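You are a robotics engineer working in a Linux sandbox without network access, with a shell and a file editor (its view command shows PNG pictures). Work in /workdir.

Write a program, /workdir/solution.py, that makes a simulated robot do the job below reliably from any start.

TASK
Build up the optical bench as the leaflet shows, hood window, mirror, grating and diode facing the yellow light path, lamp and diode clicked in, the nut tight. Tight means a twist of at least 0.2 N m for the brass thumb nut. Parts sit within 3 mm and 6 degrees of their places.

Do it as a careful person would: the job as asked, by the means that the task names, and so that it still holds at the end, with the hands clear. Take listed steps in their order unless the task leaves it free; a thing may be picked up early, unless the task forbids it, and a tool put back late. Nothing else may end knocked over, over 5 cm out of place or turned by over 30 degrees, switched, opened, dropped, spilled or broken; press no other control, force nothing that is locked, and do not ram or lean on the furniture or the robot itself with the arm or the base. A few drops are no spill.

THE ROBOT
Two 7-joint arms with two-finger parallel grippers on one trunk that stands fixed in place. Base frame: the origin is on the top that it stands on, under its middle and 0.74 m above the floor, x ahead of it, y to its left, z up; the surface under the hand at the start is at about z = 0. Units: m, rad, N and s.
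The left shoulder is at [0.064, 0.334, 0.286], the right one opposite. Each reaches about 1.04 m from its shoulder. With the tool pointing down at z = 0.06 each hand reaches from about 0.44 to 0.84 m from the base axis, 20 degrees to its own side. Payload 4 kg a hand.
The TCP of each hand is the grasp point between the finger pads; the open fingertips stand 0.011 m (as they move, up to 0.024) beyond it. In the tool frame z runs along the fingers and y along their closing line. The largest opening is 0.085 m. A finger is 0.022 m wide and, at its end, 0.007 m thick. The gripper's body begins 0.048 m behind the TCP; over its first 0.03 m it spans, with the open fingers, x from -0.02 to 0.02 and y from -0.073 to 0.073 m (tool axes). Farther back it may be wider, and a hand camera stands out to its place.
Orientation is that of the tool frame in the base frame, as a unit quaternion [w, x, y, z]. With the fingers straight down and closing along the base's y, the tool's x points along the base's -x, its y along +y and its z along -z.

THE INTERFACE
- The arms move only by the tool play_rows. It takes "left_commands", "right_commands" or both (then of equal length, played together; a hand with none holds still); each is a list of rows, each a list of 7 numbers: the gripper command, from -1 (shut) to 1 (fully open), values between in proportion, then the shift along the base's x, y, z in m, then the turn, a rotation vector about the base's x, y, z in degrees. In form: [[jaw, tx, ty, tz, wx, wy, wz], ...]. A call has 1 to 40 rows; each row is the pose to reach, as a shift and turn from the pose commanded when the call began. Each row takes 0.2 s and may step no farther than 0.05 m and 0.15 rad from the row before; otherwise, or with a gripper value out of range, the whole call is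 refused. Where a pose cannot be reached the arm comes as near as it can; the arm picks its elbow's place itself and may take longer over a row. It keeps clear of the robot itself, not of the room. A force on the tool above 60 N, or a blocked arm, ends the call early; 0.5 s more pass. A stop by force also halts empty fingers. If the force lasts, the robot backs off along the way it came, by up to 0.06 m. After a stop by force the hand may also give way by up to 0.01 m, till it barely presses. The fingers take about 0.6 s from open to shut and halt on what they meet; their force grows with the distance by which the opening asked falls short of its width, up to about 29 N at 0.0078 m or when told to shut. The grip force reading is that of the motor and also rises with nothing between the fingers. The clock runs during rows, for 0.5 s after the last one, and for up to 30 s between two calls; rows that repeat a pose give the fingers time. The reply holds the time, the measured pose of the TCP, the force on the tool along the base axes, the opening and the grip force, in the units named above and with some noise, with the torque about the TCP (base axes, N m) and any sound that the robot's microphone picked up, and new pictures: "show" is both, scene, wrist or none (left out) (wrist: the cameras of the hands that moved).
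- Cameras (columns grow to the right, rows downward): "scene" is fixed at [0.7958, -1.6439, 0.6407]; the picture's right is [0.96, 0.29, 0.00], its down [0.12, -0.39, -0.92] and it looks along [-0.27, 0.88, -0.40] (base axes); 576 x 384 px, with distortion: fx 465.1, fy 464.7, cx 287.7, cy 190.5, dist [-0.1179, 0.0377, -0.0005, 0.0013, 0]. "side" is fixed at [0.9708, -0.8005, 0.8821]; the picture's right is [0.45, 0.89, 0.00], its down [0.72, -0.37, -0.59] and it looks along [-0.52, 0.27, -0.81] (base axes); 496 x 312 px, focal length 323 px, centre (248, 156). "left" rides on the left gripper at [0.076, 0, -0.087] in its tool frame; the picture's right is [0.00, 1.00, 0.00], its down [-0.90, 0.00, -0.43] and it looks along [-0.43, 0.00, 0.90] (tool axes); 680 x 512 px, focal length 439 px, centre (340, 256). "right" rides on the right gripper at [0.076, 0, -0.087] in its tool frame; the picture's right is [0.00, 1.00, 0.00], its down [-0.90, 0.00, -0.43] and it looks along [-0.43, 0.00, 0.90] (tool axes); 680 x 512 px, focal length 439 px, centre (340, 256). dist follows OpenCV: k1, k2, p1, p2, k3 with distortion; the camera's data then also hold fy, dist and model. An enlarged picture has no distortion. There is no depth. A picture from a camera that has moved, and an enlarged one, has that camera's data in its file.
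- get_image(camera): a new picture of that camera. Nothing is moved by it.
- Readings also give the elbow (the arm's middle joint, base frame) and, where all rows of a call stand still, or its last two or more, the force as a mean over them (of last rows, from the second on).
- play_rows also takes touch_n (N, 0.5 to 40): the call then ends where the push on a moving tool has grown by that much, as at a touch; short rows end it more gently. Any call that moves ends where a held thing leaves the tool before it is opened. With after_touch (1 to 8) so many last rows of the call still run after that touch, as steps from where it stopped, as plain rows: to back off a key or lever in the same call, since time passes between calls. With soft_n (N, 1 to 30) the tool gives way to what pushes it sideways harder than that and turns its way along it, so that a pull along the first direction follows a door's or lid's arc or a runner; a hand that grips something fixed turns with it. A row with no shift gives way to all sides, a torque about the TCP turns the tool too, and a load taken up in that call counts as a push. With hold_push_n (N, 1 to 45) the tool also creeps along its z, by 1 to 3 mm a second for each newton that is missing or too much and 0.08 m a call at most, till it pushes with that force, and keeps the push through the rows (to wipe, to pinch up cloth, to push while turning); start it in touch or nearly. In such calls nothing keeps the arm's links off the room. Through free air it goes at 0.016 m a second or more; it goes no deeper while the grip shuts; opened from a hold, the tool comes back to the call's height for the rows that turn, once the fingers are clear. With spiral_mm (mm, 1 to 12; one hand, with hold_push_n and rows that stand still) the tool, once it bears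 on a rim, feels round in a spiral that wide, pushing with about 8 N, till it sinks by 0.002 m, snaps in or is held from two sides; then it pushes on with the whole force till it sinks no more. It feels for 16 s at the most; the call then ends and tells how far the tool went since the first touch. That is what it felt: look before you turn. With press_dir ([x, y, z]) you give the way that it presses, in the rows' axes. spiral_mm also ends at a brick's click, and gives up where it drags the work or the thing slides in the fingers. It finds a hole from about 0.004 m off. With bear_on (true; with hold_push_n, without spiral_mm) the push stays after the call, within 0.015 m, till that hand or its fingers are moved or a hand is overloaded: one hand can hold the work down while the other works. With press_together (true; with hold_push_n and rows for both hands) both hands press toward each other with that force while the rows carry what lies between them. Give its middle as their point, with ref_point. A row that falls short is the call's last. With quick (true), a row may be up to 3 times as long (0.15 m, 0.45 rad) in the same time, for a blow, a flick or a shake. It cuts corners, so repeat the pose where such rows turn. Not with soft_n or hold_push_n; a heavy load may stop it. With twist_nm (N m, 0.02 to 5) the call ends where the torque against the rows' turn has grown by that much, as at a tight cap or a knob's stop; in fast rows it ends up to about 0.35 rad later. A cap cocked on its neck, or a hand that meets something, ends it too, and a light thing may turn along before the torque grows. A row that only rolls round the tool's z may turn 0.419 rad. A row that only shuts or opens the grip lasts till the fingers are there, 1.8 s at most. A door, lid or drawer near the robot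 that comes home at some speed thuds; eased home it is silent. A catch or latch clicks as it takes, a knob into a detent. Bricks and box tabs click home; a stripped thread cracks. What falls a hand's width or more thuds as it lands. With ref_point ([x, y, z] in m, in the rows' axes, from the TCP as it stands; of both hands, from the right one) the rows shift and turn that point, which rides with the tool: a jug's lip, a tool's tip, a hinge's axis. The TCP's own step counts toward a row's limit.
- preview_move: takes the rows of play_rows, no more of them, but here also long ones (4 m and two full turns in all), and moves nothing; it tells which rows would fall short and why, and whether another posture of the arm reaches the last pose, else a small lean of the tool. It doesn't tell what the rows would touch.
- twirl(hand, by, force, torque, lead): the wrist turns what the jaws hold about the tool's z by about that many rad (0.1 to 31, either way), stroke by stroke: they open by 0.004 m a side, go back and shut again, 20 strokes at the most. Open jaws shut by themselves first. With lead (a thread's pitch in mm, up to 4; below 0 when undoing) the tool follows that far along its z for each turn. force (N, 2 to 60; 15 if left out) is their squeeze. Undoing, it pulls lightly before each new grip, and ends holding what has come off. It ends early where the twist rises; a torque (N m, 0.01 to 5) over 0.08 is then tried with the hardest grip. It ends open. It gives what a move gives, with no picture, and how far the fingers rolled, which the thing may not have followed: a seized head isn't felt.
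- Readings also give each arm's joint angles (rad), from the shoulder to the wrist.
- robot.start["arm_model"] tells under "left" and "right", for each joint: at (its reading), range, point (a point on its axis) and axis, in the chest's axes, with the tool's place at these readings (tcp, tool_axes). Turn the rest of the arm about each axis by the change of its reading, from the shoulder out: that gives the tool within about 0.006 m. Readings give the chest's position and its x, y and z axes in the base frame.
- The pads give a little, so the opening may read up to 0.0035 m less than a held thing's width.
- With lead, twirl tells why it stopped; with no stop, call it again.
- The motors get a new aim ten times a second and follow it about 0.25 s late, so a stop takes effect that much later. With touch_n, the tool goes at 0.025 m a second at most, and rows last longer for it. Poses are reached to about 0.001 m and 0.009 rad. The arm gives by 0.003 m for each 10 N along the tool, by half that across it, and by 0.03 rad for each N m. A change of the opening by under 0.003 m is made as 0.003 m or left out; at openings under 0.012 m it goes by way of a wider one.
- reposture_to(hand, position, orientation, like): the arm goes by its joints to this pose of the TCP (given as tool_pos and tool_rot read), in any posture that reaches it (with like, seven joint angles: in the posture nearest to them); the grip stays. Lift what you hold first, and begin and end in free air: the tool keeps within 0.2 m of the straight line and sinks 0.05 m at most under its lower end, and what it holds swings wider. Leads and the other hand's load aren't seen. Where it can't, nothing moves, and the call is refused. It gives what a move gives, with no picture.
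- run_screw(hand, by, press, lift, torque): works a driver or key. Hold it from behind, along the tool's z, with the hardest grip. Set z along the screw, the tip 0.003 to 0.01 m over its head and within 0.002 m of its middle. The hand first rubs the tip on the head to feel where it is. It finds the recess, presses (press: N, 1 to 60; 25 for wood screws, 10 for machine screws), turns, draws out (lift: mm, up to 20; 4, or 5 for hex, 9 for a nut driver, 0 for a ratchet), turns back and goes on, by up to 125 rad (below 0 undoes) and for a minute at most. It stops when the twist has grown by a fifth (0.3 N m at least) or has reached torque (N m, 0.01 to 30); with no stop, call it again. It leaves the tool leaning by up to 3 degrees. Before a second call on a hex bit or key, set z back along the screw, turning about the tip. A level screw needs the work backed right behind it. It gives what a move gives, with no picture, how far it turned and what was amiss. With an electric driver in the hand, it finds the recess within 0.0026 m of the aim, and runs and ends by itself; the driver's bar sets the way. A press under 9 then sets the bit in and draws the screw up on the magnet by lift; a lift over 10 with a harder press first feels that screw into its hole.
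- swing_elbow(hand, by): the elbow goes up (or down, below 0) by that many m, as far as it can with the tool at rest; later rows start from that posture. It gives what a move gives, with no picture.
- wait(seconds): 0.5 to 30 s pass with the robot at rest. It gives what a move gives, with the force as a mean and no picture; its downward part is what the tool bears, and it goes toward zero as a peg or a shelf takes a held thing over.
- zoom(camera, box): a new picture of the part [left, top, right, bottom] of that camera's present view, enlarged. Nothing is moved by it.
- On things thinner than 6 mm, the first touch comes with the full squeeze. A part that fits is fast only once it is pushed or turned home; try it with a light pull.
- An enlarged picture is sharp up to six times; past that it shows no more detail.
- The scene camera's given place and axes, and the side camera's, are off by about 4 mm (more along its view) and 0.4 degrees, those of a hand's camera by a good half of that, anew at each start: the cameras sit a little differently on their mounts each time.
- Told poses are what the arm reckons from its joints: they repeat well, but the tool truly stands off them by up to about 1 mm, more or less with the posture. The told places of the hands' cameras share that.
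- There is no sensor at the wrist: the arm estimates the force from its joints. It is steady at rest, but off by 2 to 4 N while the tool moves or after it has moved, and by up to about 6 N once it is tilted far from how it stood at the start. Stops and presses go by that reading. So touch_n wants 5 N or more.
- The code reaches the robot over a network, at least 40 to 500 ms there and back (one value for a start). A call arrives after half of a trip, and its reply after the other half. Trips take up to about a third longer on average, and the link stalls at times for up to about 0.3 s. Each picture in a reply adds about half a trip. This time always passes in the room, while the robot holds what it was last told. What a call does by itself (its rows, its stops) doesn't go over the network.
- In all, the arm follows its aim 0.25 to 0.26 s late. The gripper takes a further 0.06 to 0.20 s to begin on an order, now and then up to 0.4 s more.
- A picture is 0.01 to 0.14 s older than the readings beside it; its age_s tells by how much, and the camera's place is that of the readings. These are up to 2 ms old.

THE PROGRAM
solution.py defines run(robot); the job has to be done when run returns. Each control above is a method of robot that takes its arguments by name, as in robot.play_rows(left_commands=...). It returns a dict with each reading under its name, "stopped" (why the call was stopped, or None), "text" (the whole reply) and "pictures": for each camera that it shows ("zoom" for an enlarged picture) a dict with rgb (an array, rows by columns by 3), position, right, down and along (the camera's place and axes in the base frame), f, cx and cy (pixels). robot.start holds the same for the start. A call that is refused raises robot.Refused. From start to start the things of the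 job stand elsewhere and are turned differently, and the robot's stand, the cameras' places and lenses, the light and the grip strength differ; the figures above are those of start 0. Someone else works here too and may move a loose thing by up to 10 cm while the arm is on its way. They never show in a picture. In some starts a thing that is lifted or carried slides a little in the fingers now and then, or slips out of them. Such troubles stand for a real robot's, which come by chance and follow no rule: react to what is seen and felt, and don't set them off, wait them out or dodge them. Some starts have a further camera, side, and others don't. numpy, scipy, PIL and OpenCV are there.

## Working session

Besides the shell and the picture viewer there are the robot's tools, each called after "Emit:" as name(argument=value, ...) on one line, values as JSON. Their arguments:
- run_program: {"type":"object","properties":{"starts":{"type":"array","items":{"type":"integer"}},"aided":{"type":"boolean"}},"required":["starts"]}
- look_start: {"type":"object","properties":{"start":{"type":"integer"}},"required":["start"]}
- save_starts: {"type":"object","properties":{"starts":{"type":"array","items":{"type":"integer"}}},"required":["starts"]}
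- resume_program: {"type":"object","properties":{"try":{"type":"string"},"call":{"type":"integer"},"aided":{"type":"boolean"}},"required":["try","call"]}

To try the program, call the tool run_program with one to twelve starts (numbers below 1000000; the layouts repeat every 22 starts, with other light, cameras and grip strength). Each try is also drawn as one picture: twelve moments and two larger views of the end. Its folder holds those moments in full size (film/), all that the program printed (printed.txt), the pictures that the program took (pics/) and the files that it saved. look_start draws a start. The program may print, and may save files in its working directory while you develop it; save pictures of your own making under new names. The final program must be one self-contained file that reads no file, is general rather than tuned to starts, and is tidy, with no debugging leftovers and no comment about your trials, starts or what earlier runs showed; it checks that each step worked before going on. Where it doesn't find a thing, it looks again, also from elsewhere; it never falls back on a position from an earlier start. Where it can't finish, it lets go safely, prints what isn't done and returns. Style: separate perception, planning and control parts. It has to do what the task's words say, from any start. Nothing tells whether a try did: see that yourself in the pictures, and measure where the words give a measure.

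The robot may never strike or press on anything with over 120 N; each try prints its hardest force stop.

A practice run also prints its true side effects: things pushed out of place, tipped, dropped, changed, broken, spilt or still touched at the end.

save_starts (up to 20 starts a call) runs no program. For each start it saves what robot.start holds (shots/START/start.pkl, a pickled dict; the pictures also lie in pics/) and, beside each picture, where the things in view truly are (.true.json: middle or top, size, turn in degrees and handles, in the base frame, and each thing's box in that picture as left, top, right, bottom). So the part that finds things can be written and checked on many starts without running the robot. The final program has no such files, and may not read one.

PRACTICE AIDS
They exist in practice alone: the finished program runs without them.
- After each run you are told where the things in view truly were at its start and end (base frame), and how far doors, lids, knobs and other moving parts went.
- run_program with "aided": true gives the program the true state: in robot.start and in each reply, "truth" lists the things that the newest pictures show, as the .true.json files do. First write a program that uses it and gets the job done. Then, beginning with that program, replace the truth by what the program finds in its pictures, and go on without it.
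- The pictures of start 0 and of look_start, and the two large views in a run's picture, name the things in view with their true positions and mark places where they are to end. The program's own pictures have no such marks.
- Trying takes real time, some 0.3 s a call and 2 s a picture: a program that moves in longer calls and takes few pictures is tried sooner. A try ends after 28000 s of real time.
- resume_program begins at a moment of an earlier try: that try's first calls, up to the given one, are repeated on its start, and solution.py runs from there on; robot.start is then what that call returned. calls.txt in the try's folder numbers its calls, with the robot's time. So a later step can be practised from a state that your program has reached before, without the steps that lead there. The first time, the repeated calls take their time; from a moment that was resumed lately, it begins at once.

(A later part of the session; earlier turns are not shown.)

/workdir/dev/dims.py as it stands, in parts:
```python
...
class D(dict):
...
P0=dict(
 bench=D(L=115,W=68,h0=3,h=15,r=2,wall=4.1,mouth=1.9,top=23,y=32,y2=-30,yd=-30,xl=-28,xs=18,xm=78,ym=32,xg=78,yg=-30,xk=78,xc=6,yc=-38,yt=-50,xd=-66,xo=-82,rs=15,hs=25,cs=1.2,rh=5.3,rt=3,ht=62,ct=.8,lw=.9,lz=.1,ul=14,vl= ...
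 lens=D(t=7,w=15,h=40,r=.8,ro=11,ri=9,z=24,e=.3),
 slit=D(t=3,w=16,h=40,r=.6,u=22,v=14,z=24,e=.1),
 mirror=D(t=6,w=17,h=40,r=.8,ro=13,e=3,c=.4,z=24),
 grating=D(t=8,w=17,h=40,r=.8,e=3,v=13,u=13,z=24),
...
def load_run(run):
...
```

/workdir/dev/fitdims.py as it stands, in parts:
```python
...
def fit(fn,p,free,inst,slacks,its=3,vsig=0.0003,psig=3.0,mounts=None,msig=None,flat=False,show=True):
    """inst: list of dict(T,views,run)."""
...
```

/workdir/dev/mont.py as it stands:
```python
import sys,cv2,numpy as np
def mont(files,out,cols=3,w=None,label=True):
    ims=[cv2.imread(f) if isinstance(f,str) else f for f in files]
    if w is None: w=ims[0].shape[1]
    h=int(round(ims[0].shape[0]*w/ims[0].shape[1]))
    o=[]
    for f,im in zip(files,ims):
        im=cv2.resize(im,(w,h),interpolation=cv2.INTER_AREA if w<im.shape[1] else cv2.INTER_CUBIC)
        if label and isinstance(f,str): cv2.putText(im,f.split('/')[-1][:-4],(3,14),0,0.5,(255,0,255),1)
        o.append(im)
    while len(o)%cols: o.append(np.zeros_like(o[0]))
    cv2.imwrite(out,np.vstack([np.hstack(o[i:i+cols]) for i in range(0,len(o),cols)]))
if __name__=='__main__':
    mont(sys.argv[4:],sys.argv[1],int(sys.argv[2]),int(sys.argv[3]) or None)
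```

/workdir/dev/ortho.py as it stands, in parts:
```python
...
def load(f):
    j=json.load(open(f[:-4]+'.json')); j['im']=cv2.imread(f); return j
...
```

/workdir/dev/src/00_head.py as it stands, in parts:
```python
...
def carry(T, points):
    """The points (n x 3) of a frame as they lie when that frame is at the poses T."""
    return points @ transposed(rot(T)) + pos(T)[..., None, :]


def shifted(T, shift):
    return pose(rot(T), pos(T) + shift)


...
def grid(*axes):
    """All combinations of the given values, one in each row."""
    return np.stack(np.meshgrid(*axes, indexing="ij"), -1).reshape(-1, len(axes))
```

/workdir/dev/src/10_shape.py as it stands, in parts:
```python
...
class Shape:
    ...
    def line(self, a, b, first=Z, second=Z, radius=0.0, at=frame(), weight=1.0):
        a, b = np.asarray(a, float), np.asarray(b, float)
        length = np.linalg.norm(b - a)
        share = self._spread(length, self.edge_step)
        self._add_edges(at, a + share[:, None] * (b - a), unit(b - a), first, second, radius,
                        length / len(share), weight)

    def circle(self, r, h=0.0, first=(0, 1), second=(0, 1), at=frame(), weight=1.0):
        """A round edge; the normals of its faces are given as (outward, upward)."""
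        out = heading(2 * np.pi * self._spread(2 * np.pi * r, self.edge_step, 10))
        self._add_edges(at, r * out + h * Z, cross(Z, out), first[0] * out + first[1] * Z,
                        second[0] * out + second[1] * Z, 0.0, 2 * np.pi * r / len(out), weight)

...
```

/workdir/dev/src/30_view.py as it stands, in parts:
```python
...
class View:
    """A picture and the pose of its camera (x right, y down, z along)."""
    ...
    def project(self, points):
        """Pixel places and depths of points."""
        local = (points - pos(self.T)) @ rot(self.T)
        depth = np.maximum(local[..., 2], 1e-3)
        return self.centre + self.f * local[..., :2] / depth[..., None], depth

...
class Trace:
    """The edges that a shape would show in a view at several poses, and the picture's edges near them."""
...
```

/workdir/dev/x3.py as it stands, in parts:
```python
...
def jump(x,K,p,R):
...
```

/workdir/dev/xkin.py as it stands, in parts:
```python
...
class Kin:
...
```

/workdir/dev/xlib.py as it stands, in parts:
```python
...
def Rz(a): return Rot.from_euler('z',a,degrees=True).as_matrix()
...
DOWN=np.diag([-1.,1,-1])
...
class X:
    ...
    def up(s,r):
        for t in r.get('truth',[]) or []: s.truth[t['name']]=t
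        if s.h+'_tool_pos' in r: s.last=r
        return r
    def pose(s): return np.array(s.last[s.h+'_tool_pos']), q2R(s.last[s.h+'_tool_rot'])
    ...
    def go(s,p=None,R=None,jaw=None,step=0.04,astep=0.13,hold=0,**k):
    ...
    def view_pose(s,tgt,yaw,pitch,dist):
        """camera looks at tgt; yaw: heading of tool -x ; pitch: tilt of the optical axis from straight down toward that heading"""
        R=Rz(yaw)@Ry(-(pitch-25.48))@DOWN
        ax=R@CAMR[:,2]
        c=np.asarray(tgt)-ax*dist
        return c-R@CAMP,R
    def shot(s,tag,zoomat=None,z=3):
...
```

```bash
cd /workdir; cat > dev/fitparts.py <<'EOF'
import sys; sys.path.insert(0,'/workdir/dev')
from fitdims import *
mounts,Ts=pickle.load(open('/workdir/dev/mounts.pkl','rb'))
init=pickle.load(open('/workdir/dev/init.pkl','rb'))
FIX=dict(lens='t w h',slit='t w h',mirror='t w h',grating='t w h',cell='t w h',hood='h',diode='t w h',lamp='h',nut='h')
BAD={('005_start3','diode'),('005_start3','nut')}
R={r:load_run(r)[0] for r in {r for r,k in init}}
for k in sys.argv[1:]:
    inst=[dict(T=T,run=r.split('_')[1],views=[R[r][n] for n in ns]) for (r,kk),(T,ns) in init.items() if kk==k and 'start1' not in r and (r,k) not in BAD]
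    p=D(P0[k]); print(k)
    p=fit(globals()[k],p,[a for a in p if a not in FIX[k].split()],inst,(.0012,.0006,.0003,.00015),mounts=mounts,vsig=.00015,its=3)
    S=globals()[k](p)
    ims=[]
    for I in inst:
        for j,v in enumerate(I['views']):
            T=shifted(I['T'],I['dv'][j]); uv,d=v.project(carry(T,S.middle[None])); r=S.reach*v.f/d[0]*1.0; s=250/r
            M=np.array([[s,0,250-s*uv[0,0]],[0,s,250-s*uv[0,1]]]); im=cv2.warpAffine(v.rgb[...,::-1],M,(500,500),flags=cv2.INTER_CUBIC); im=(255*(im/255)**.75).astype(np.uint8)
            t=Trace(S,T[None],v,.00015)
            for q,su in zip(t.uv@M[:,:2].T+M[:,2],t.support): cv2.circle(im,(int(q[0]*16),int(q[1]*16)),20,(0,255,0) if su>.25 else (255,0,255),-1,cv2.LINE_AA,4)
            ims.append(im)
    n=3 if len(ims)<=4 else 6
    ims=[ims[i] for i in np.linspace(0,len(ims)-1,n).round().astype(int)]
    cv2.imwrite(f'/tmp/p_{k}.png',np.vstack([np.hstack(ims[i:i+3]) for i in range(0,n,3)]))
EOF
python3 dev/fitparts.py lens slit mirror diode grating cell hood lamp nut | grep -v '^0.00[01][0-9]* '; python3 -c "
import cv2,numpy as np
cv2.imwrite('/tmp/a.png',np.vstack([cv2.imread(f'/tmp/p_{k}.png') for k in ('lens','slit','mirror')]))"
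```

```text
lens
t=7.0,w=15.0,h=40.0,r=1.05,ro=11.19,ri=8.48,z=24.13,e=0.5
slit
t=3.0,w=16.0,h=40.0,r=1.13,u=20.16,v=14.06,z=24.09,e=0.22
mirror
t=6.0,w=17.0,h=40.0,r=1.47,ro=12.75,e=2.79,c=-0.05,z=23.91
diode
t=5.0,w=15.0,f=10.11,r=1.22,b0=-1.21,b1=0.98,v=14.93,h=44.0,ro=6.98,e=8.85,c=0.05,z=24.07,ri=4.49
grating
t=8.0,w=17.0,h=40.0,r=1.0,e=2.87,v=13.01,u=13.01,z=23.92
cell
t=15.0,w=22.0,h=34.0,r=1.62,rh=3.61,yh=-11.9,ro=6.97,e=0.63,y=7.95,z=23.57,ri=1.81,rp=3.9,lp=9.07,cp=0.15,xp=6.95,zp=23.62
hood
rb=16.86,r=19.94,f0=37.84,fp=5.99,ft=2.66,rf=22.72,h=66.0,ri=15.66,rs=8.14,s0=18.89,s1=29.03,c=0.82,z=25.3,rw=7.07
lamp
rp=5.03,cp=1.1,h0=9.35,r=13.02,h1=23.02,c=1.03,rg=11.01,ri=4.91,hi=44.69,hg=50.46,rt=7.99,h=56.0
nut
rb=3.99,rc=7.77,cc=0.23,h0=5.59,r=12.65,c=0.1,h=15.0,rt=3.46
```

View /tmp/a.png

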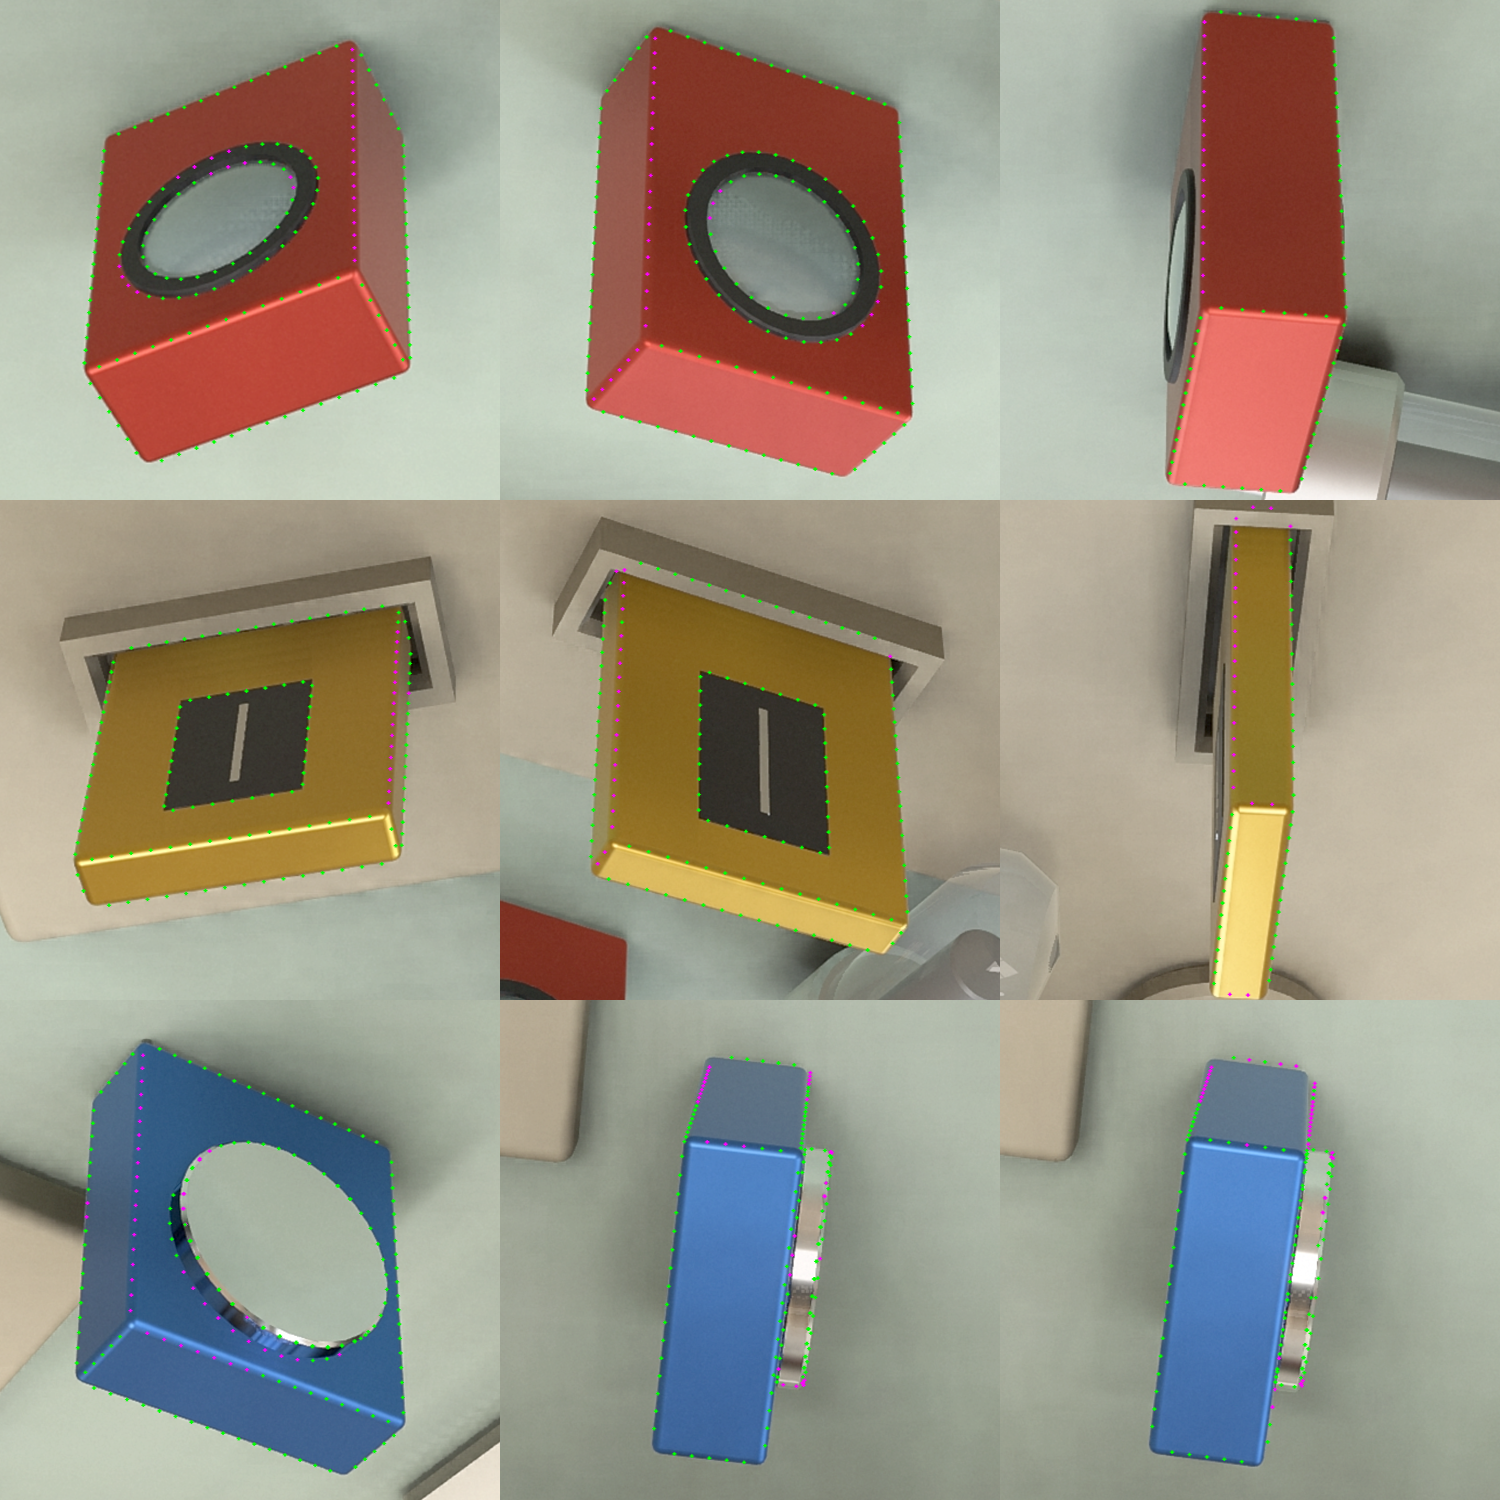

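```bash
cd /workdir; python3 -c "
import cv2,numpy as np
a=np.vstack([cv2.imread(f'/tmp/p_{k}.png') for k in ('hood','lamp')]);cv2.imwrite('/tmp/a.png',a)
a=np.vstack([cv2.imread(f'/tmp/p_{k}.png')[:n] for k,n in (('diode',500),('cell',500),('nut',1000))]);cv2.imwrite('/tmp/b.png',cv2.resize(a,None,fx=.8,fy=.8,interpolation=cv2.INTER_AREA))"
```

```text
(no output)
```

View /tmp/a.png

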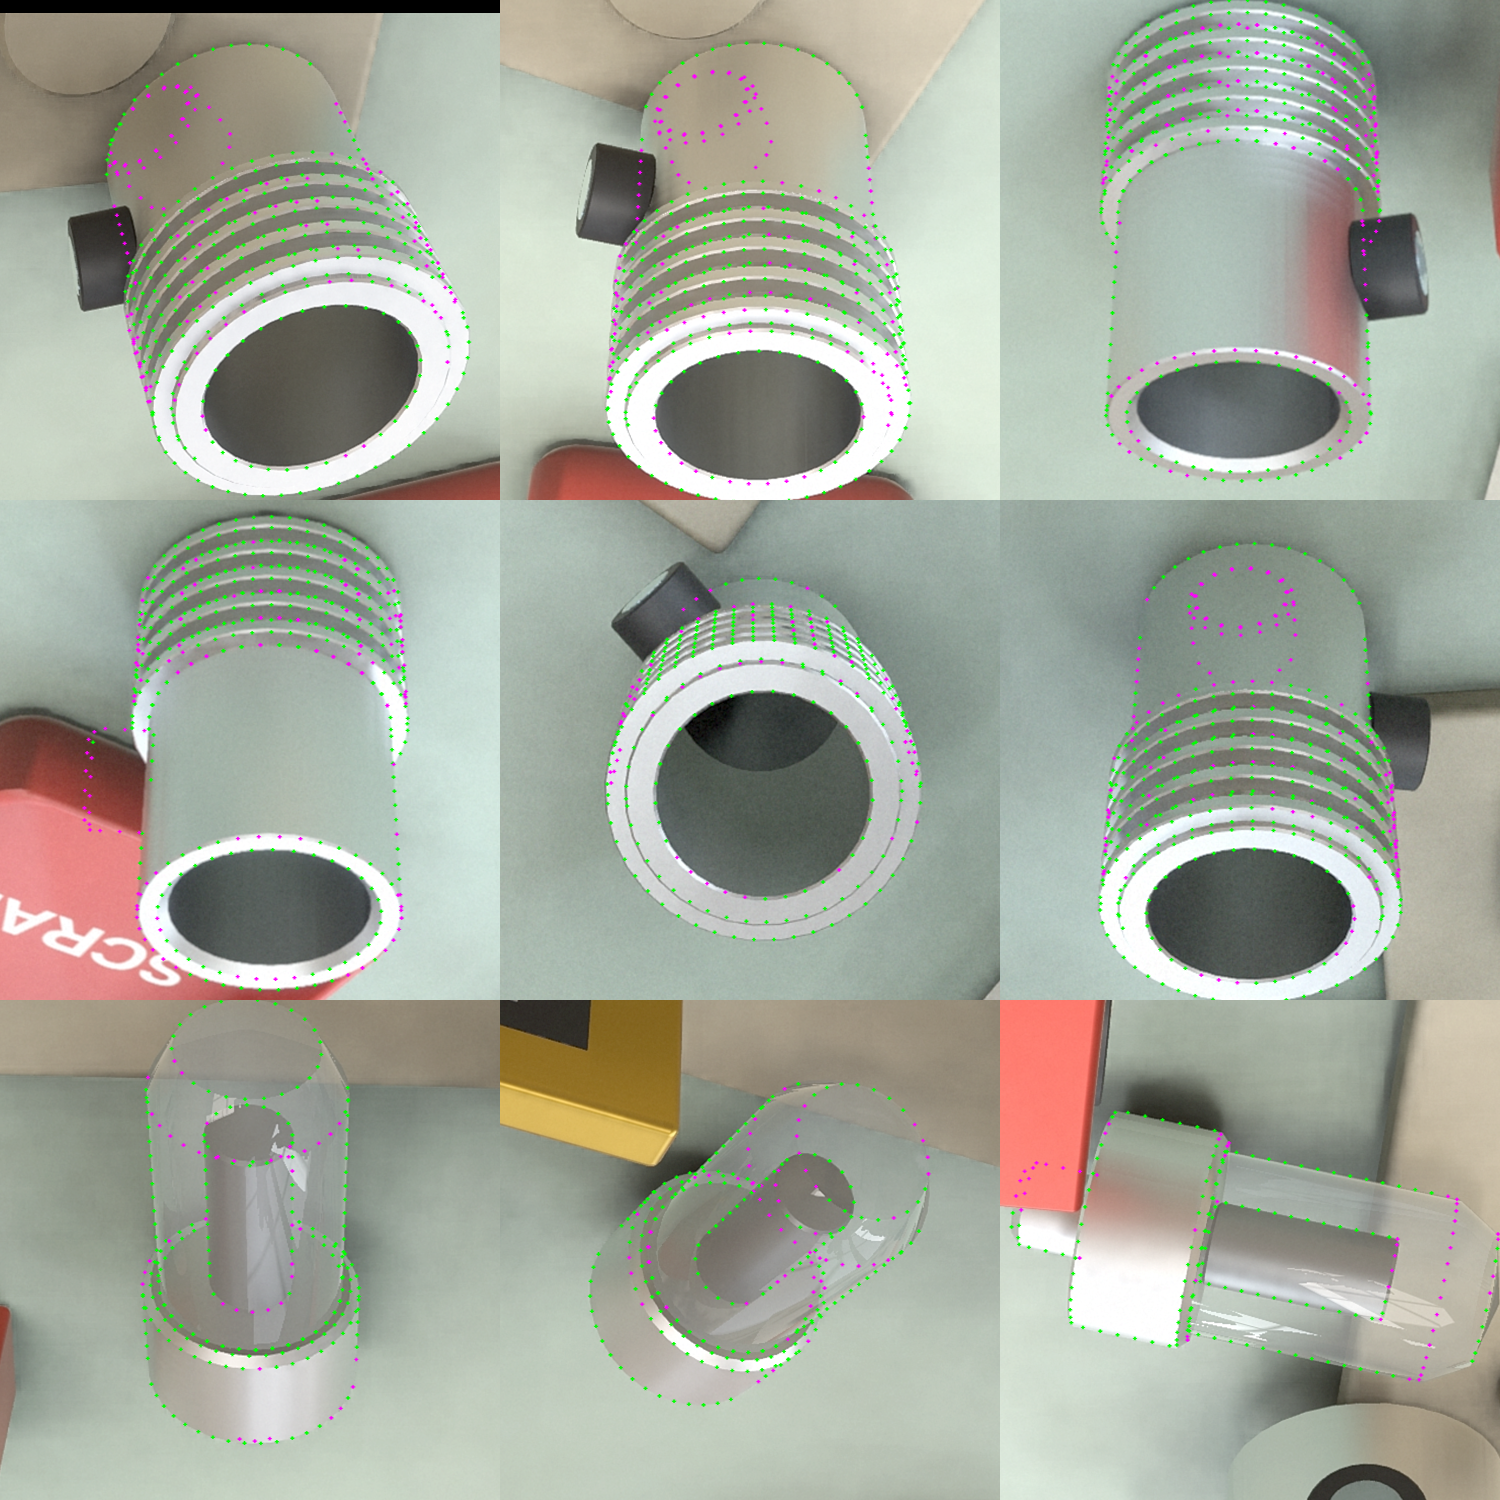

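View /tmp/b.png

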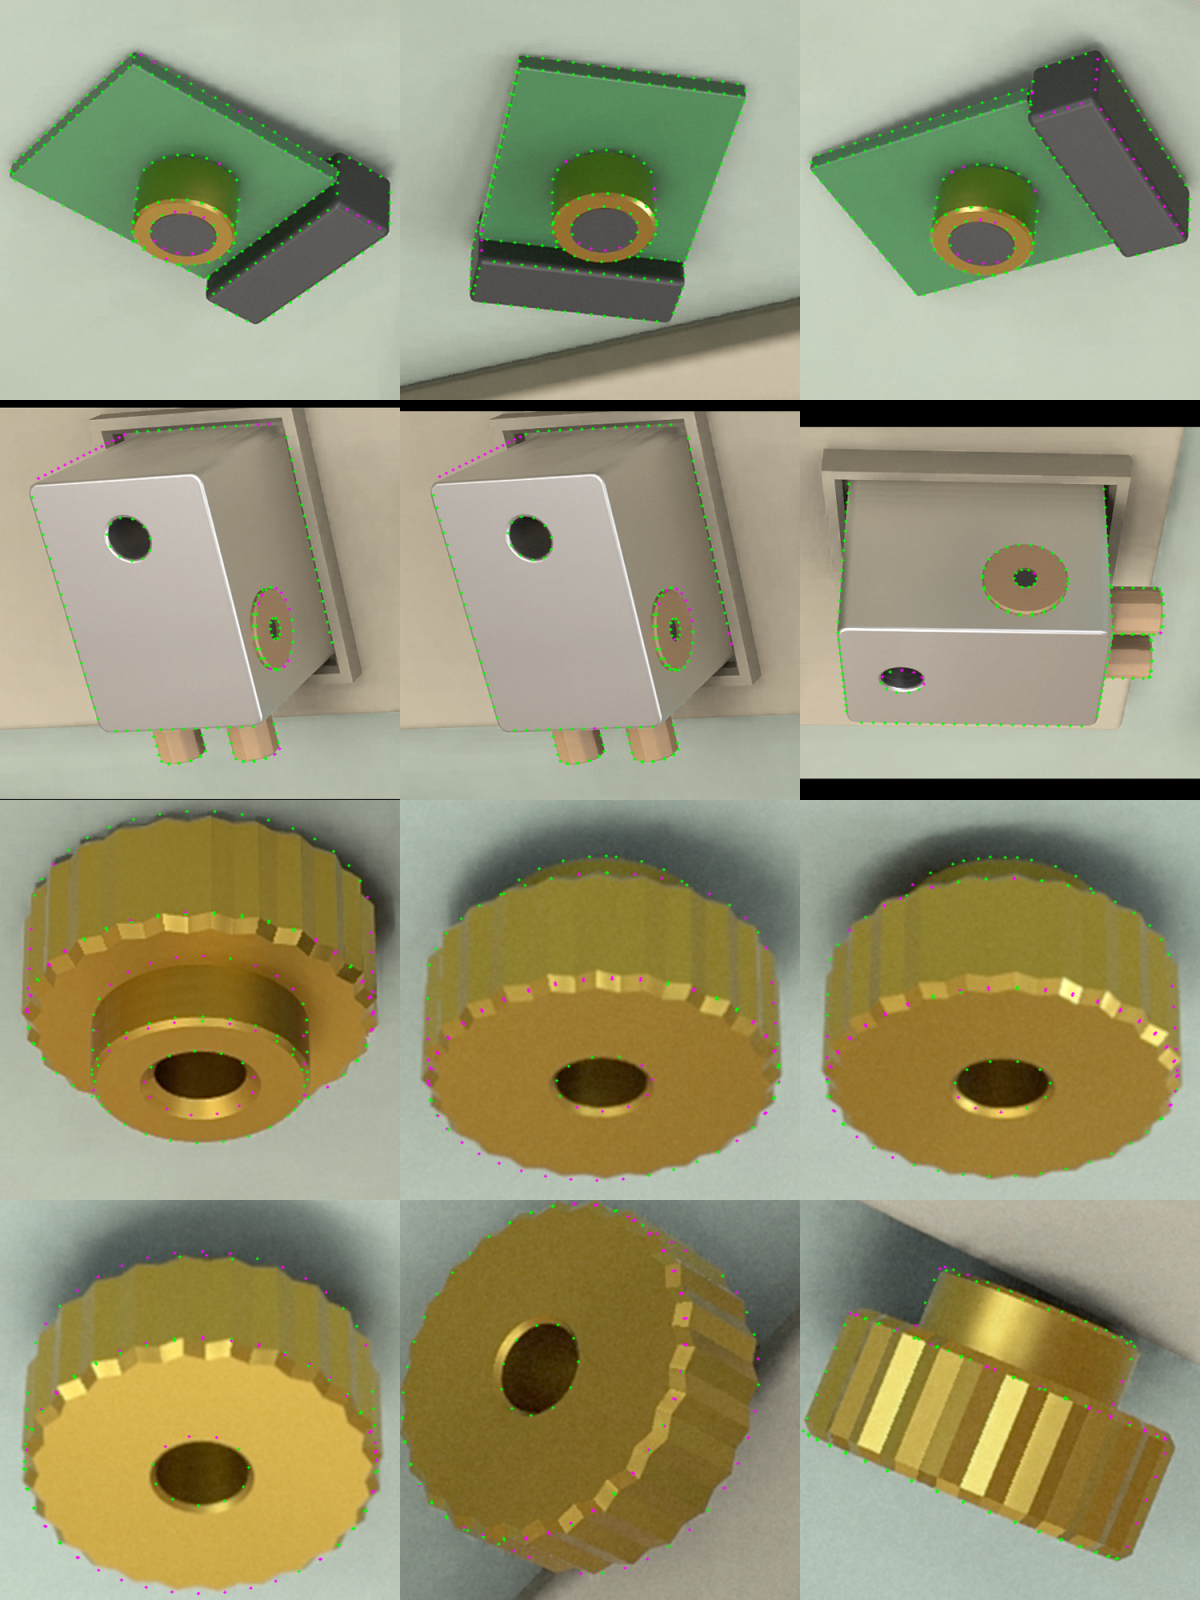

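```bash
cd /workdir; python3 - <<'EOF'
import pickle,numpy as np,json,glob
np.set_printoptions(precision=3,suppress=True,linewidth=200)
for s in range(22):
    d=pickle.load(open(f'shots/{s}/start.pkl','rb'))
    if s==0: print(d.keys()); print(d['text'][:1500]); print({k:(v if k!='rgb' else v.shape) for k,v in d['pictures']['scene'].items()})
    tr={}
    for f in glob.glob(f'shots/{s}/pics/*.true.json'):
        j=json.load(open(f))
        for t in (j if isinstance(j,list) else j.get('things',j.get('truth',[]))): tr[t['name']]=t
    g=lambda n:(np.array(tr[n]['centre'][:2]),tr[n].get('yaw')) if n in tr else None
    print(s,d['chest position'],np.array(d['chest axes'])[0],'L',d['left_tool_pos'],'R',d['right_tool_pos'],'scene',np.array(d['pictures']['scene']['position']),'side' in d['pictures'],g('optical bench'),[g(n) for n in tr if 'optic' in n and 'leaf' in n])
print(sorted(tr))
EOF
```

```text
dict_keys(['stopped', 'text', 'clock', 'left_tool_pos', 'left_tool_rot', 'left_contact_force', 'left_ft_torque', 'left_grip_width', 'left_finger_force', 'left_joint angles', 'left_elbow', 'right_tool_pos', 'right_tool_rot', 'right_contact_force', 'right_ft_torque', 'right_grip_width', 'right_finger_force', 'right_joint angles', 'right_elbow', 'chest position', 'chest axes', 'pictures', 'arm_model'])
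clock: 0.0
left_tool_pos: [0.3746, -0.0375, 0.2534]
left_tool_rot: [0.0, 0.0, 1.0, 0.0]
left_contact_force: [0.0, 0.0, 0.0]
left_ft_torque: [0.0, 0.0, 0.0]
left_grip_width: 0.0852
left_finger_force: 0.1
left_joint angles: [0.75, 0.466, -0.171, 1.435, 0.08, 1.248, 2.211]
left_elbow: [0.2011, 0.2059, 0.662]
right_tool_pos: [0.3684, -0.4726, 0.3214]
right_tool_rot: [0.0, 0.0, 1.0, 0.0]
right_contact_force: [0.0, 0.0, 0.0]
right_ft_torque: [0.0, 0.0, 0.0]
right_grip_width: 0.0852
right_finger_force: 0.0
right_joint angles: [0.002, 0.077, 0.478, 1.74, -0.037, 1.333, -2.656]
right_elbow: [0.0949, -0.3359, 0.7051]
chest position: [0.0001, 0.0, 0.2859]
chest axes: [[1.0, 0.0, 0.0], [0.0, 1.0, 0.0], [0.0, 0.0, 1.0]]
{'position': array([ 0.796, -1.644,  0.641]), 'right': array([0.957, 0.29 , 0.   ]), 'down': array([ 0.117, -0.386, -0.915]), 'along': array([-0.266,  0.876, -0.404]), 'f': 465.1, 'cx': 287.7, 'cy': 190.5, 'fy': 464.7, 'dist': array([-0.118,  0.038, -0.001,  0.001,  0.   ]), 'model': 'radial', 'age_s': 0.024, 'rgb': (384, 576, 3)}
0 [0.0001, 0.0, 0.2859] [1. 0. 0.] L [0.3746, -0.0375, 0.2534] R [0.3684, -0.4726, 0.3214] scene [ 0.796 -1.644  0.641] True (array([ 0.436, -0.565]), -131.0) []
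1 [-0.0001, 0.0002, 0.2858] [1. 0. 0.] L [0.3743, -0.0393, 0.3427] R [0.425, -0.6206, 0.2594] scene [ 0.208 -2.062  1.077] True (array([ 0.454, -0.655]), -49.0) []
2 [0.0001, 0.0, 0.2858] [1. 0. 0.] L [0.5362, -0.0881, 0.2623] R [0.4557, -0.5984, 0.2544] scene [ 0.922 -1.711  0.396] True (array([ 0.492, -0.586]), 62.0) [(array([ 0.734, -0.405]), -37.0)]
3 [-0.0, -0.0001, 0.2856] [1. 0. 0.] L [0.4539, -0.0747, 0.3503] R [0.3133, -0.4846, 0.2491] scene [ 0.906 -1.083  0.79 ] True (array([ 0.455, -0.546]), -40.0) [(array([ 0.652, -0.35 ]), -49.0)]
4 [0.0, -0.0, 0.2858] [1. 0. 0.] L [0.3688, -0.0731, 0.3438] R [0.4274, -0.6409, 0.2568] scene [ 0.678 -2.377  1.363] True (array([ 0.437, -0.55 ]), 43.0) [(array([ 0.655, -0.326]), -46.0)]
5 [-0.0001, -0.0001, 0.2858] [1. 0. 0.] L [0.3731, -0.0494, 0.2504] R [0.4467, -0.5464, 0.3005] scene [ 1.006 -0.592  0.911] True (array([ 0.42 , -0.566]), -35.0) [(array([ 0.658, -0.326]), -54.0)]
6 [0.0001, -0.0, 0.2859] [1. 0. 0.] L [0.5431, -0.024, 0.2945] R [0.4081, -0.4758, 0.3504] scene [ 0.983 -0.426  1.36 ] True (array([ 0.476, -0.534]), 29.0) [(array([ 0.648, -0.352]), -46.0)]
7 [-0.0001, -0.0001, 0.2857] [1. 0. 0.] L [0.5411, -0.0456, 0.303] R [0.4515, -0.5559, 0.2458] scene [ 1.008 -2.394  1.353] True (array([ 0.477, -0.624]), -49.0) [(array([ 0.737, -0.393]), -44.0)]
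8 [0.0001, -0.0001, 0.2859] [1. 0. 0.] L [0.4516, -0.0866, 0.2784] R [0.4321, -0.5075, 0.3217] scene [ 0.779 -2.041  0.69 ] True (array([ 0.484, -0.515]), -51.0) [(array([ 0.642, -0.348]), -45.0)]
9 [-0.0001, -0.0, 0.2859] [1. 0. 0.] L [0.541, -0.049, 0.3002] R [0.4254, -0.6016, 0.306] scene [ 0.794 -1.782  0.627] True (array([ 0.495, -0.647]), -122.0) [(array([ 0.732, -0.402]), -43.0)]
10 [0.0001, -0.0001, 0.2858] [1. 0. 0.] L [0.372, -0.0555, 0.3279] R [0.4736, -0.5151, 0.3389] scene [ 0.864 -1.768  0.629] True (array([ 0.537, -0.601]), -152.0) []
11 [-0.0001, 0.0001, 0.2857] [1. 0. 0.] L [0.4528, -0.0799, 0.316] R [0.4955, -0.5818, 0.2755] scene [ 0.539 -0.333  1.079] True (array([ 0.485, -0.549]), -125.0) [(array([ 0.651, -0.334]), -51.0)]
12 [0.0, -0.0001, 0.2858] [1. 0. 0.] L [0.5428, -0.0261, 0.2809] R [0.3935, -0.5937, 0.2955] scene [ 0.91  -1.155  0.696] True (array([ 0.46 , -0.555]), -125.0) [(array([ 0.662, -0.315]), -39.0)]
13 [-0.0002, 0.0001, 0.2858] [ 1. -0.  0.] L [0.4345, 0.4518, 0.3329] R [0.3747, 0.0277, 0.2611] scene [0.217 0.794 1.072] True (array([0.464, 0.534]), 53.0) [(array([0.675, 0.322]), -139.0)]
14 [-0.0001, 0.0, 0.2858] [1. 0. 0.] L [0.3759, -0.0158, 0.3388] R [0.4173, -0.6384, 0.3392] scene [ 1.117 -2.419  1.075] True (array([ 0.404, -0.554]), -120.0) [(array([ 0.639, -0.349]), -41.0)]
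15 [-0.0, 0.0, 0.2857] [1. 0. 0.] L [0.3764, -0.0073, 0.3506] R [0.062, -0.6763, 0.3518] scene [ 0.326 -1.085  0.733] True (array([ 0.2  , -0.391]), -83.0) []
16 [0.0001, -0.0, 0.2857] [ 1. -0.  0.] L [0.4355, 0.6135, 0.2914] R [0.3762, 0.0103, 0.3079] scene [0.593 0.463 1.105] True (array([0.431, 0.571]), 147.0) [(array([0.647, 0.349]), -135.0)]
17 [0.0, 0.0001, 0.2858] [1. 0. 0.] L [0.3746, -0.0389, 0.3362] R [0.4081, -0.4759, 0.3046] scene [ 0.888 -1.849  1.159] True (array([ 0.448, -0.593]), -124.0) [(array([ 0.642, -0.352]), -43.0)]
18 [-0.0001, 0.0002, 0.2859] [1. 0. 0.] L [0.5434, -0.0089, 0.3389] R [0.4173, -0.6448, 0.264] scene [ 0.885 -2.148  0.699] True (array([ 0.551, -0.609]), -144.0) [(array([ 0.716, -0.419]), -47.0)]
19 [-0.0001, 0.0, 0.2857] [1. 0. 0.] L [0.3743, -0.0345, 0.2607] R [0.3546, -0.5401, 0.3512] scene [ 0.876 -0.604  1.397] True (array([ 0.465, -0.545]), -110.0) []
20 [-0.0, 0.0, 0.2859] [1. 0. 0.] L [0.5423, -0.0246, 0.2974] R [0.3778, -0.5859, 0.3208] scene [ 1.006 -1.714  0.545] True (array([ 0.447, -0.623]), 135.0) [(array([ 0.71 , -0.358]), -44.0)]
21 [0.0, -0.0001, 0.2858] [1. 0. 0.] L [0.5427, -0.0251, 0.3199] R [0.3999, -0.5469, 0.3394] scene [ 0.924 -1.667  0.603] True (array([ 0.458, -0.562]), -161.0) [(array([ 0.638, -0.35 ]), -43.0)]
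['blue mirror holder', 'brass slit plate', 'brass thumb nut', 'deuterium lamp', 'diode board', 'flow cell', 'green grating holder', 'lamp caddy', 'lamp hood', 'optical bench', 'optics leaflet', 'pump leaflet', 'red lens holder', 'scrap tray']
```

```bash
cd /workdir; cat > dev/x4.py <<'EOF'
def run(robot):
    x=X(robot,'right'); K=Kin('right'); y=X(robot,'left'); KL=Kin('left')
    def both(tag,p):
        x.up(robot.wait(seconds=0.5)); y.up(x.last)
        pic=robot.get_image(camera='left')['pictures']['left']; pr,R=x.pose()
        cv2.imwrite(f'h_{tag}.png',pic['rgb'][...,::-1])
        json.dump({**{k:(np.asarray(v).tolist()) for k,v in pic.items() if k!='rgb'},'p':pr.tolist(),'R':R.tolist(),'q':x.last['right_joint angles'],'w':x.last['right_grip_width']},open(f'h_{tag}.json','w'))
    p=np.array([0.42,-0.42,0.33])
    jump(x,K,p,DOWN)
    y.go(y.pose()[0]+[0,0,0.12])
    pl,Rl=y.view_pose(p+[0,0,0.11],-90,88,0.42)
    print(jump(y,KL,pl,Rl))
    for yaw,jaw in ((0,1),(90,1),(-90,-0.3),(-45,-0.3)):
        jump(x,K,p,Rz(yaw)@DOWN); x.go(jaw=jaw,hold=4); both(f'{yaw}',p)
        x.shot('self')
    for jaw in (-0.6,-1,0.2):
        x.go(jaw=jaw,hold=4); x.shot('self'); print(jaw,x.last['right_grip_width'],x.last['right_finger_force'])
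    print(x.last['text'])
    print(x.last.keys())
EOF
cat dev/xlib.py dev/xkin.py > solution.py; sed -n 1,15p dev/x3.py >> solution.py; cat dev/x4.py >> solution.py; tail -32 solution.py | head -12
```

```text
    ok=(m>0.12)&(np.abs(q[:,2])<1.6)
    if not ok.any(): return None
    c=np.abs(q-q0)@[.3,.3,.3,.3,.3,.3,.1]+np.abs(q[:,2])+0.5*np.abs(q[:,4])+1e3*~ok
    return q[np.argmin(c)]
def jump(x,K,p,R):
    q=best_q(x,K,p,R)
    if q is None: return False
    t=x.last['clock']
    try: r=x.up(x.r.reposture_to(hand=x.h,position=[float(a) for a in p],orientation=[float(a) for a in R2q(R)],like=[float(a) for a in q]))
    except x.r.Refused as e:
        print('refused',e); return False
    print('J %.1fs'%(r['clock']-t),np.round(q,2),np.round(np.array(r[x.h+'_joint angles'])-q,2),np.round((x.pose()[0]-p)*1000,1),r['stopped'])
```

Emit:
run_program(starts=[0], aided=true)

```text
start 0: the program ran to its end; ended at 54 s after 29 calls; force stops 0; side effects: none; picture: runs/007_start0/film.png
truly, at the start (base frame, m): optical bench middle [0.436, -0.565, 0.031], turned -131.0 degrees; red lens holder middle [0.202, -0.372, 0.02], turned 30.0 degrees; brass slit plate middle [0.358, -0.349, 0.028], turned 37.0 degrees; blue mirror holder middle [0.639, -0.631, 0.028], turned -122.0 degrees; green grating holder middle [0.655, -0.697, 0.028], turned -136.0 degrees; flow cell middle [0.741, -0.692, 0.025], turned 47.0 degrees; lamp hood middle [0.289, -0.245, 0.041], turned 131.0 degrees; diode board middle [0.601, -0.595, 0.01], turned 131.0 degrees; deuterium lamp middle [0.369, -0.425, 0.012], turned -26.0 degrees; brass thumb nut middle [0.599, -0.729, 0.009], turned 22.0 degrees; scrap tray middle [0.395, -0.143, 0.011], turned -45.0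 degrees; pump leaflet middle [0.422, 0.21, 0.133], turned -45.0 degrees; lamp caddy middle [0.306, -0.332, 0.009], turned -53.0 degrees; steel head block middle [0.16, 0.134, 0.023], turned -45.0 degrees; wash housing middle [0.197, 0.171, 0.015], turned -45.0 degrees; clamp bar middle [0.126, 0.1, 0.013], turned -45.0 degrees
truly, at the end (base frame, m): optical bench middle [0.436, -0.565, 0.031], turned -131.0 degrees; red lens holder middle [0.202, -0.372, 0.02], turned 30.0 degrees; brass slit plate middle [0.358, -0.349, 0.028], turned 37.0 degrees; blue mirror holder middle [0.639, -0.631, 0.028], turned -122.0 degrees; green grating holder middle [0.655, -0.697, 0.028], turned -136.0 degrees; flow cell middle [0.741, -0.692, 0.025], turned 47.0 degrees; lamp hood middle [0.289, -0.245, 0.041], turned 131.0 degrees; diode board middle [0.601, -0.595, 0.01], turned 131.0 degrees; deuterium lamp middle [0.369, -0.425, 0.012], turned -26.0 degrees; brass thumb nut middle [0.599, -0.729, 0.009], turned 22.0 degrees; lamp caddy middle [0.306, -0.332, 0.009], turned -53.0 degrees; optics leaflet middle [0.662, -0.315, 0.133], turned -43.0 degrees; scrap tray middle [0.395, -0.143, 0.011], turned -45.0 degrees
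J 2.0s [-0.24  0.15  0.    1.62 -0.    1.37 -2.9 ] [ 0.  0.  0. -0.  0.  0. -0.] [ 0.1 -0.2 -0.4] None
J 11.7s [ 0.44  0.22 -0.    1.58 -1.15  1.08 -1.56] [ 0.01 -0.    0.02  0.01 -0.    0.    0.01] [-0.1  0.2 -0.5] None
True
J 13.8s [-0.24  0.15  0.    1.62 -0.    1.37 -2.9 ] [ 0. -0.  0. -0.  0.  0. -0.] [-0.2 -0.3 -0.1] None
J 5.8s [-0.24  0.15  0.    1.62 -0.    1.37 -1.33] [-0.04  0.   -0.04 -0.01  0.01  0.01 -0.  ] [ 0.6 -0.1  0.2] None
J 10.3s [-0.24  0.15  0.    1.62 -0.    1.37  1.82] [-0.03 -0.   -0.04  0.    0.01 -0.   -0.  ] [-0.3  0.2  0. ] None
J 3.5s [-0.24  0.15  0.    1.62 -0.    1.37  2.6 ] [-0.03 -0.   -0.04  0.    0.01 -0.   -0.01] [-0.1 -0.1 -0.4] None
-0.6 0.0172 0.1
-1 0.0 21.5
0.2 0.0516 0.1
clock: 54.0
left_tool_pos: [0.4199, -0.1124, 0.4814]
left_tool_rot: [0.368, 0.605, 0.604, -0.365]
left_contact_force: [-6.1, -3.7, -1.3]
left_mean force: [-6.12, -3.73, -1.3]
left_ft_torque: [-0.23, -0.55, 0.57]
left_grip_width: 0.0852
left_finger_force: 0.0
left_joint angles: [0.447, 0.216, 0.016, 1.588, -1.15, 1.082, -1.548]
left_elbow: [0.1439, 0.2959, 0.697]
right_tool_pos: [0.4199, -0.42, 0.3295]
right_tool_rot: [0.001, 0.383, 0.924, 0.0]
right_contact_force: [0.3, 0.0, -0.1]
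right_mean force: [0.32, 0.11, -0.11]
right_ft_torque: [0.02, 0.11, 0.01]
right_grip_width: 0.0516
right_finger_force: 0.1
right_joint angles: [-0.279, 0.15, -0.038, 1.621, 0.007, 1.368, 2.597]
right_elbow: [0.119, -0.3531, 0.7019]
right joints allow a turn about the tool's z of: [5.76, -0.524]
chest position: [0.0001, 0.0, 0.2859]
chest axes: [[1.0, 0.0, 0.0], [0.0, 1.0, 0.0], [0.0, 0.0, 1.0]]
dict_keys(['stopped', 'text', 'clock', 'left_tool_pos', 'left_tool_rot', 'left_contact_force', 'left_mean force', 'left_ft_torque', 'left_grip_width', 'left_finger_force', 'left_joint angles', 'left_elbow', 'right_tool_pos', 'right_tool_rot', 'right_contact_force', 'right_mean force', 'right_ft_torque', 'right_grip_width', 'right_finger_force', 'right_joint angles', 'right_elbow', "right joints allow a turn about the tool's z of", 'chest position', 'chest axes', 'truth', 'pictures'])
```

```bash
cd /workdir; python3 - <<'EOF'
import sys; sys.path.insert(0,'/workdir/dev')
from dims import *
ims=[]
for tag in ('0','90','-90'):
    j=json.load(open(f'runs/007_start0/h_{tag}.json')); im=cv2.imread(f'runs/007_start0/h_{tag}.png')
    v=View(im,pose(np.array([j['right'],j['down'],j['along']]).T,j['position']),j['f'],j['cx'],j['cy']); T=pose(j['R'],j['p'])
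    a=np.arange(-130,130,.5); z=np.arange(-370,40,.5); g=grid(z,a)
    P=np.zeros((len(g),3)); P[:,2]=g[:,0]; P[:,0 if tag=='0' else 1]=g[:,1]
    uv,_=v.project(carry(T,P*MM)); o=cv2.remap(im,uv.reshape(len(z),len(a),2).astype(np.float32),None,cv2.INTER_CUBIC); o=(255*(o/255)**.6).astype(np.uint8)
    for k in range(-120,130,20): cv2.line(o,((k+130)*2,0),((k+130)*2,820),(0,0,255) if k==0 else (0,200,255),1); cv2.putText(o,str(k),((k+130)*2-10,815),0,.35,(0,0,0))
    for k in range(-360,40,20): cv2.line(o,(0,(k+370)*2),(520,(k+370)*2),(0,0,255) if k==0 else (0,200,255),1); cv2.putText(o,str(k),(0,(k+370)*2),0,.4,(0,0,0))
    ims.append(o); print(j['w'],(pos(v.T)-pos(T))@rot(T))
cv2.imwrite('/tmp/a.png',np.hstack(ims))
EOF
python3 dev/mont.py /tmp/b.png 3 500 runs/007_start0/x001_self.png runs/007_start0/x007_self.png runs/007_start0/x003_self.png runs/007_start0/x005_self.png runs/007_start0/x006_self.png runs/007_start0/h_-45.png
```

```text
0.0852 [ 0.00088939  0.41974967 -0.12523906]
0.0852 [-4.19801010e-01  1.13995687e-04 -1.23997980e-01]
0.0304 [ 0.4192205   0.00201486 -0.12488817]
```

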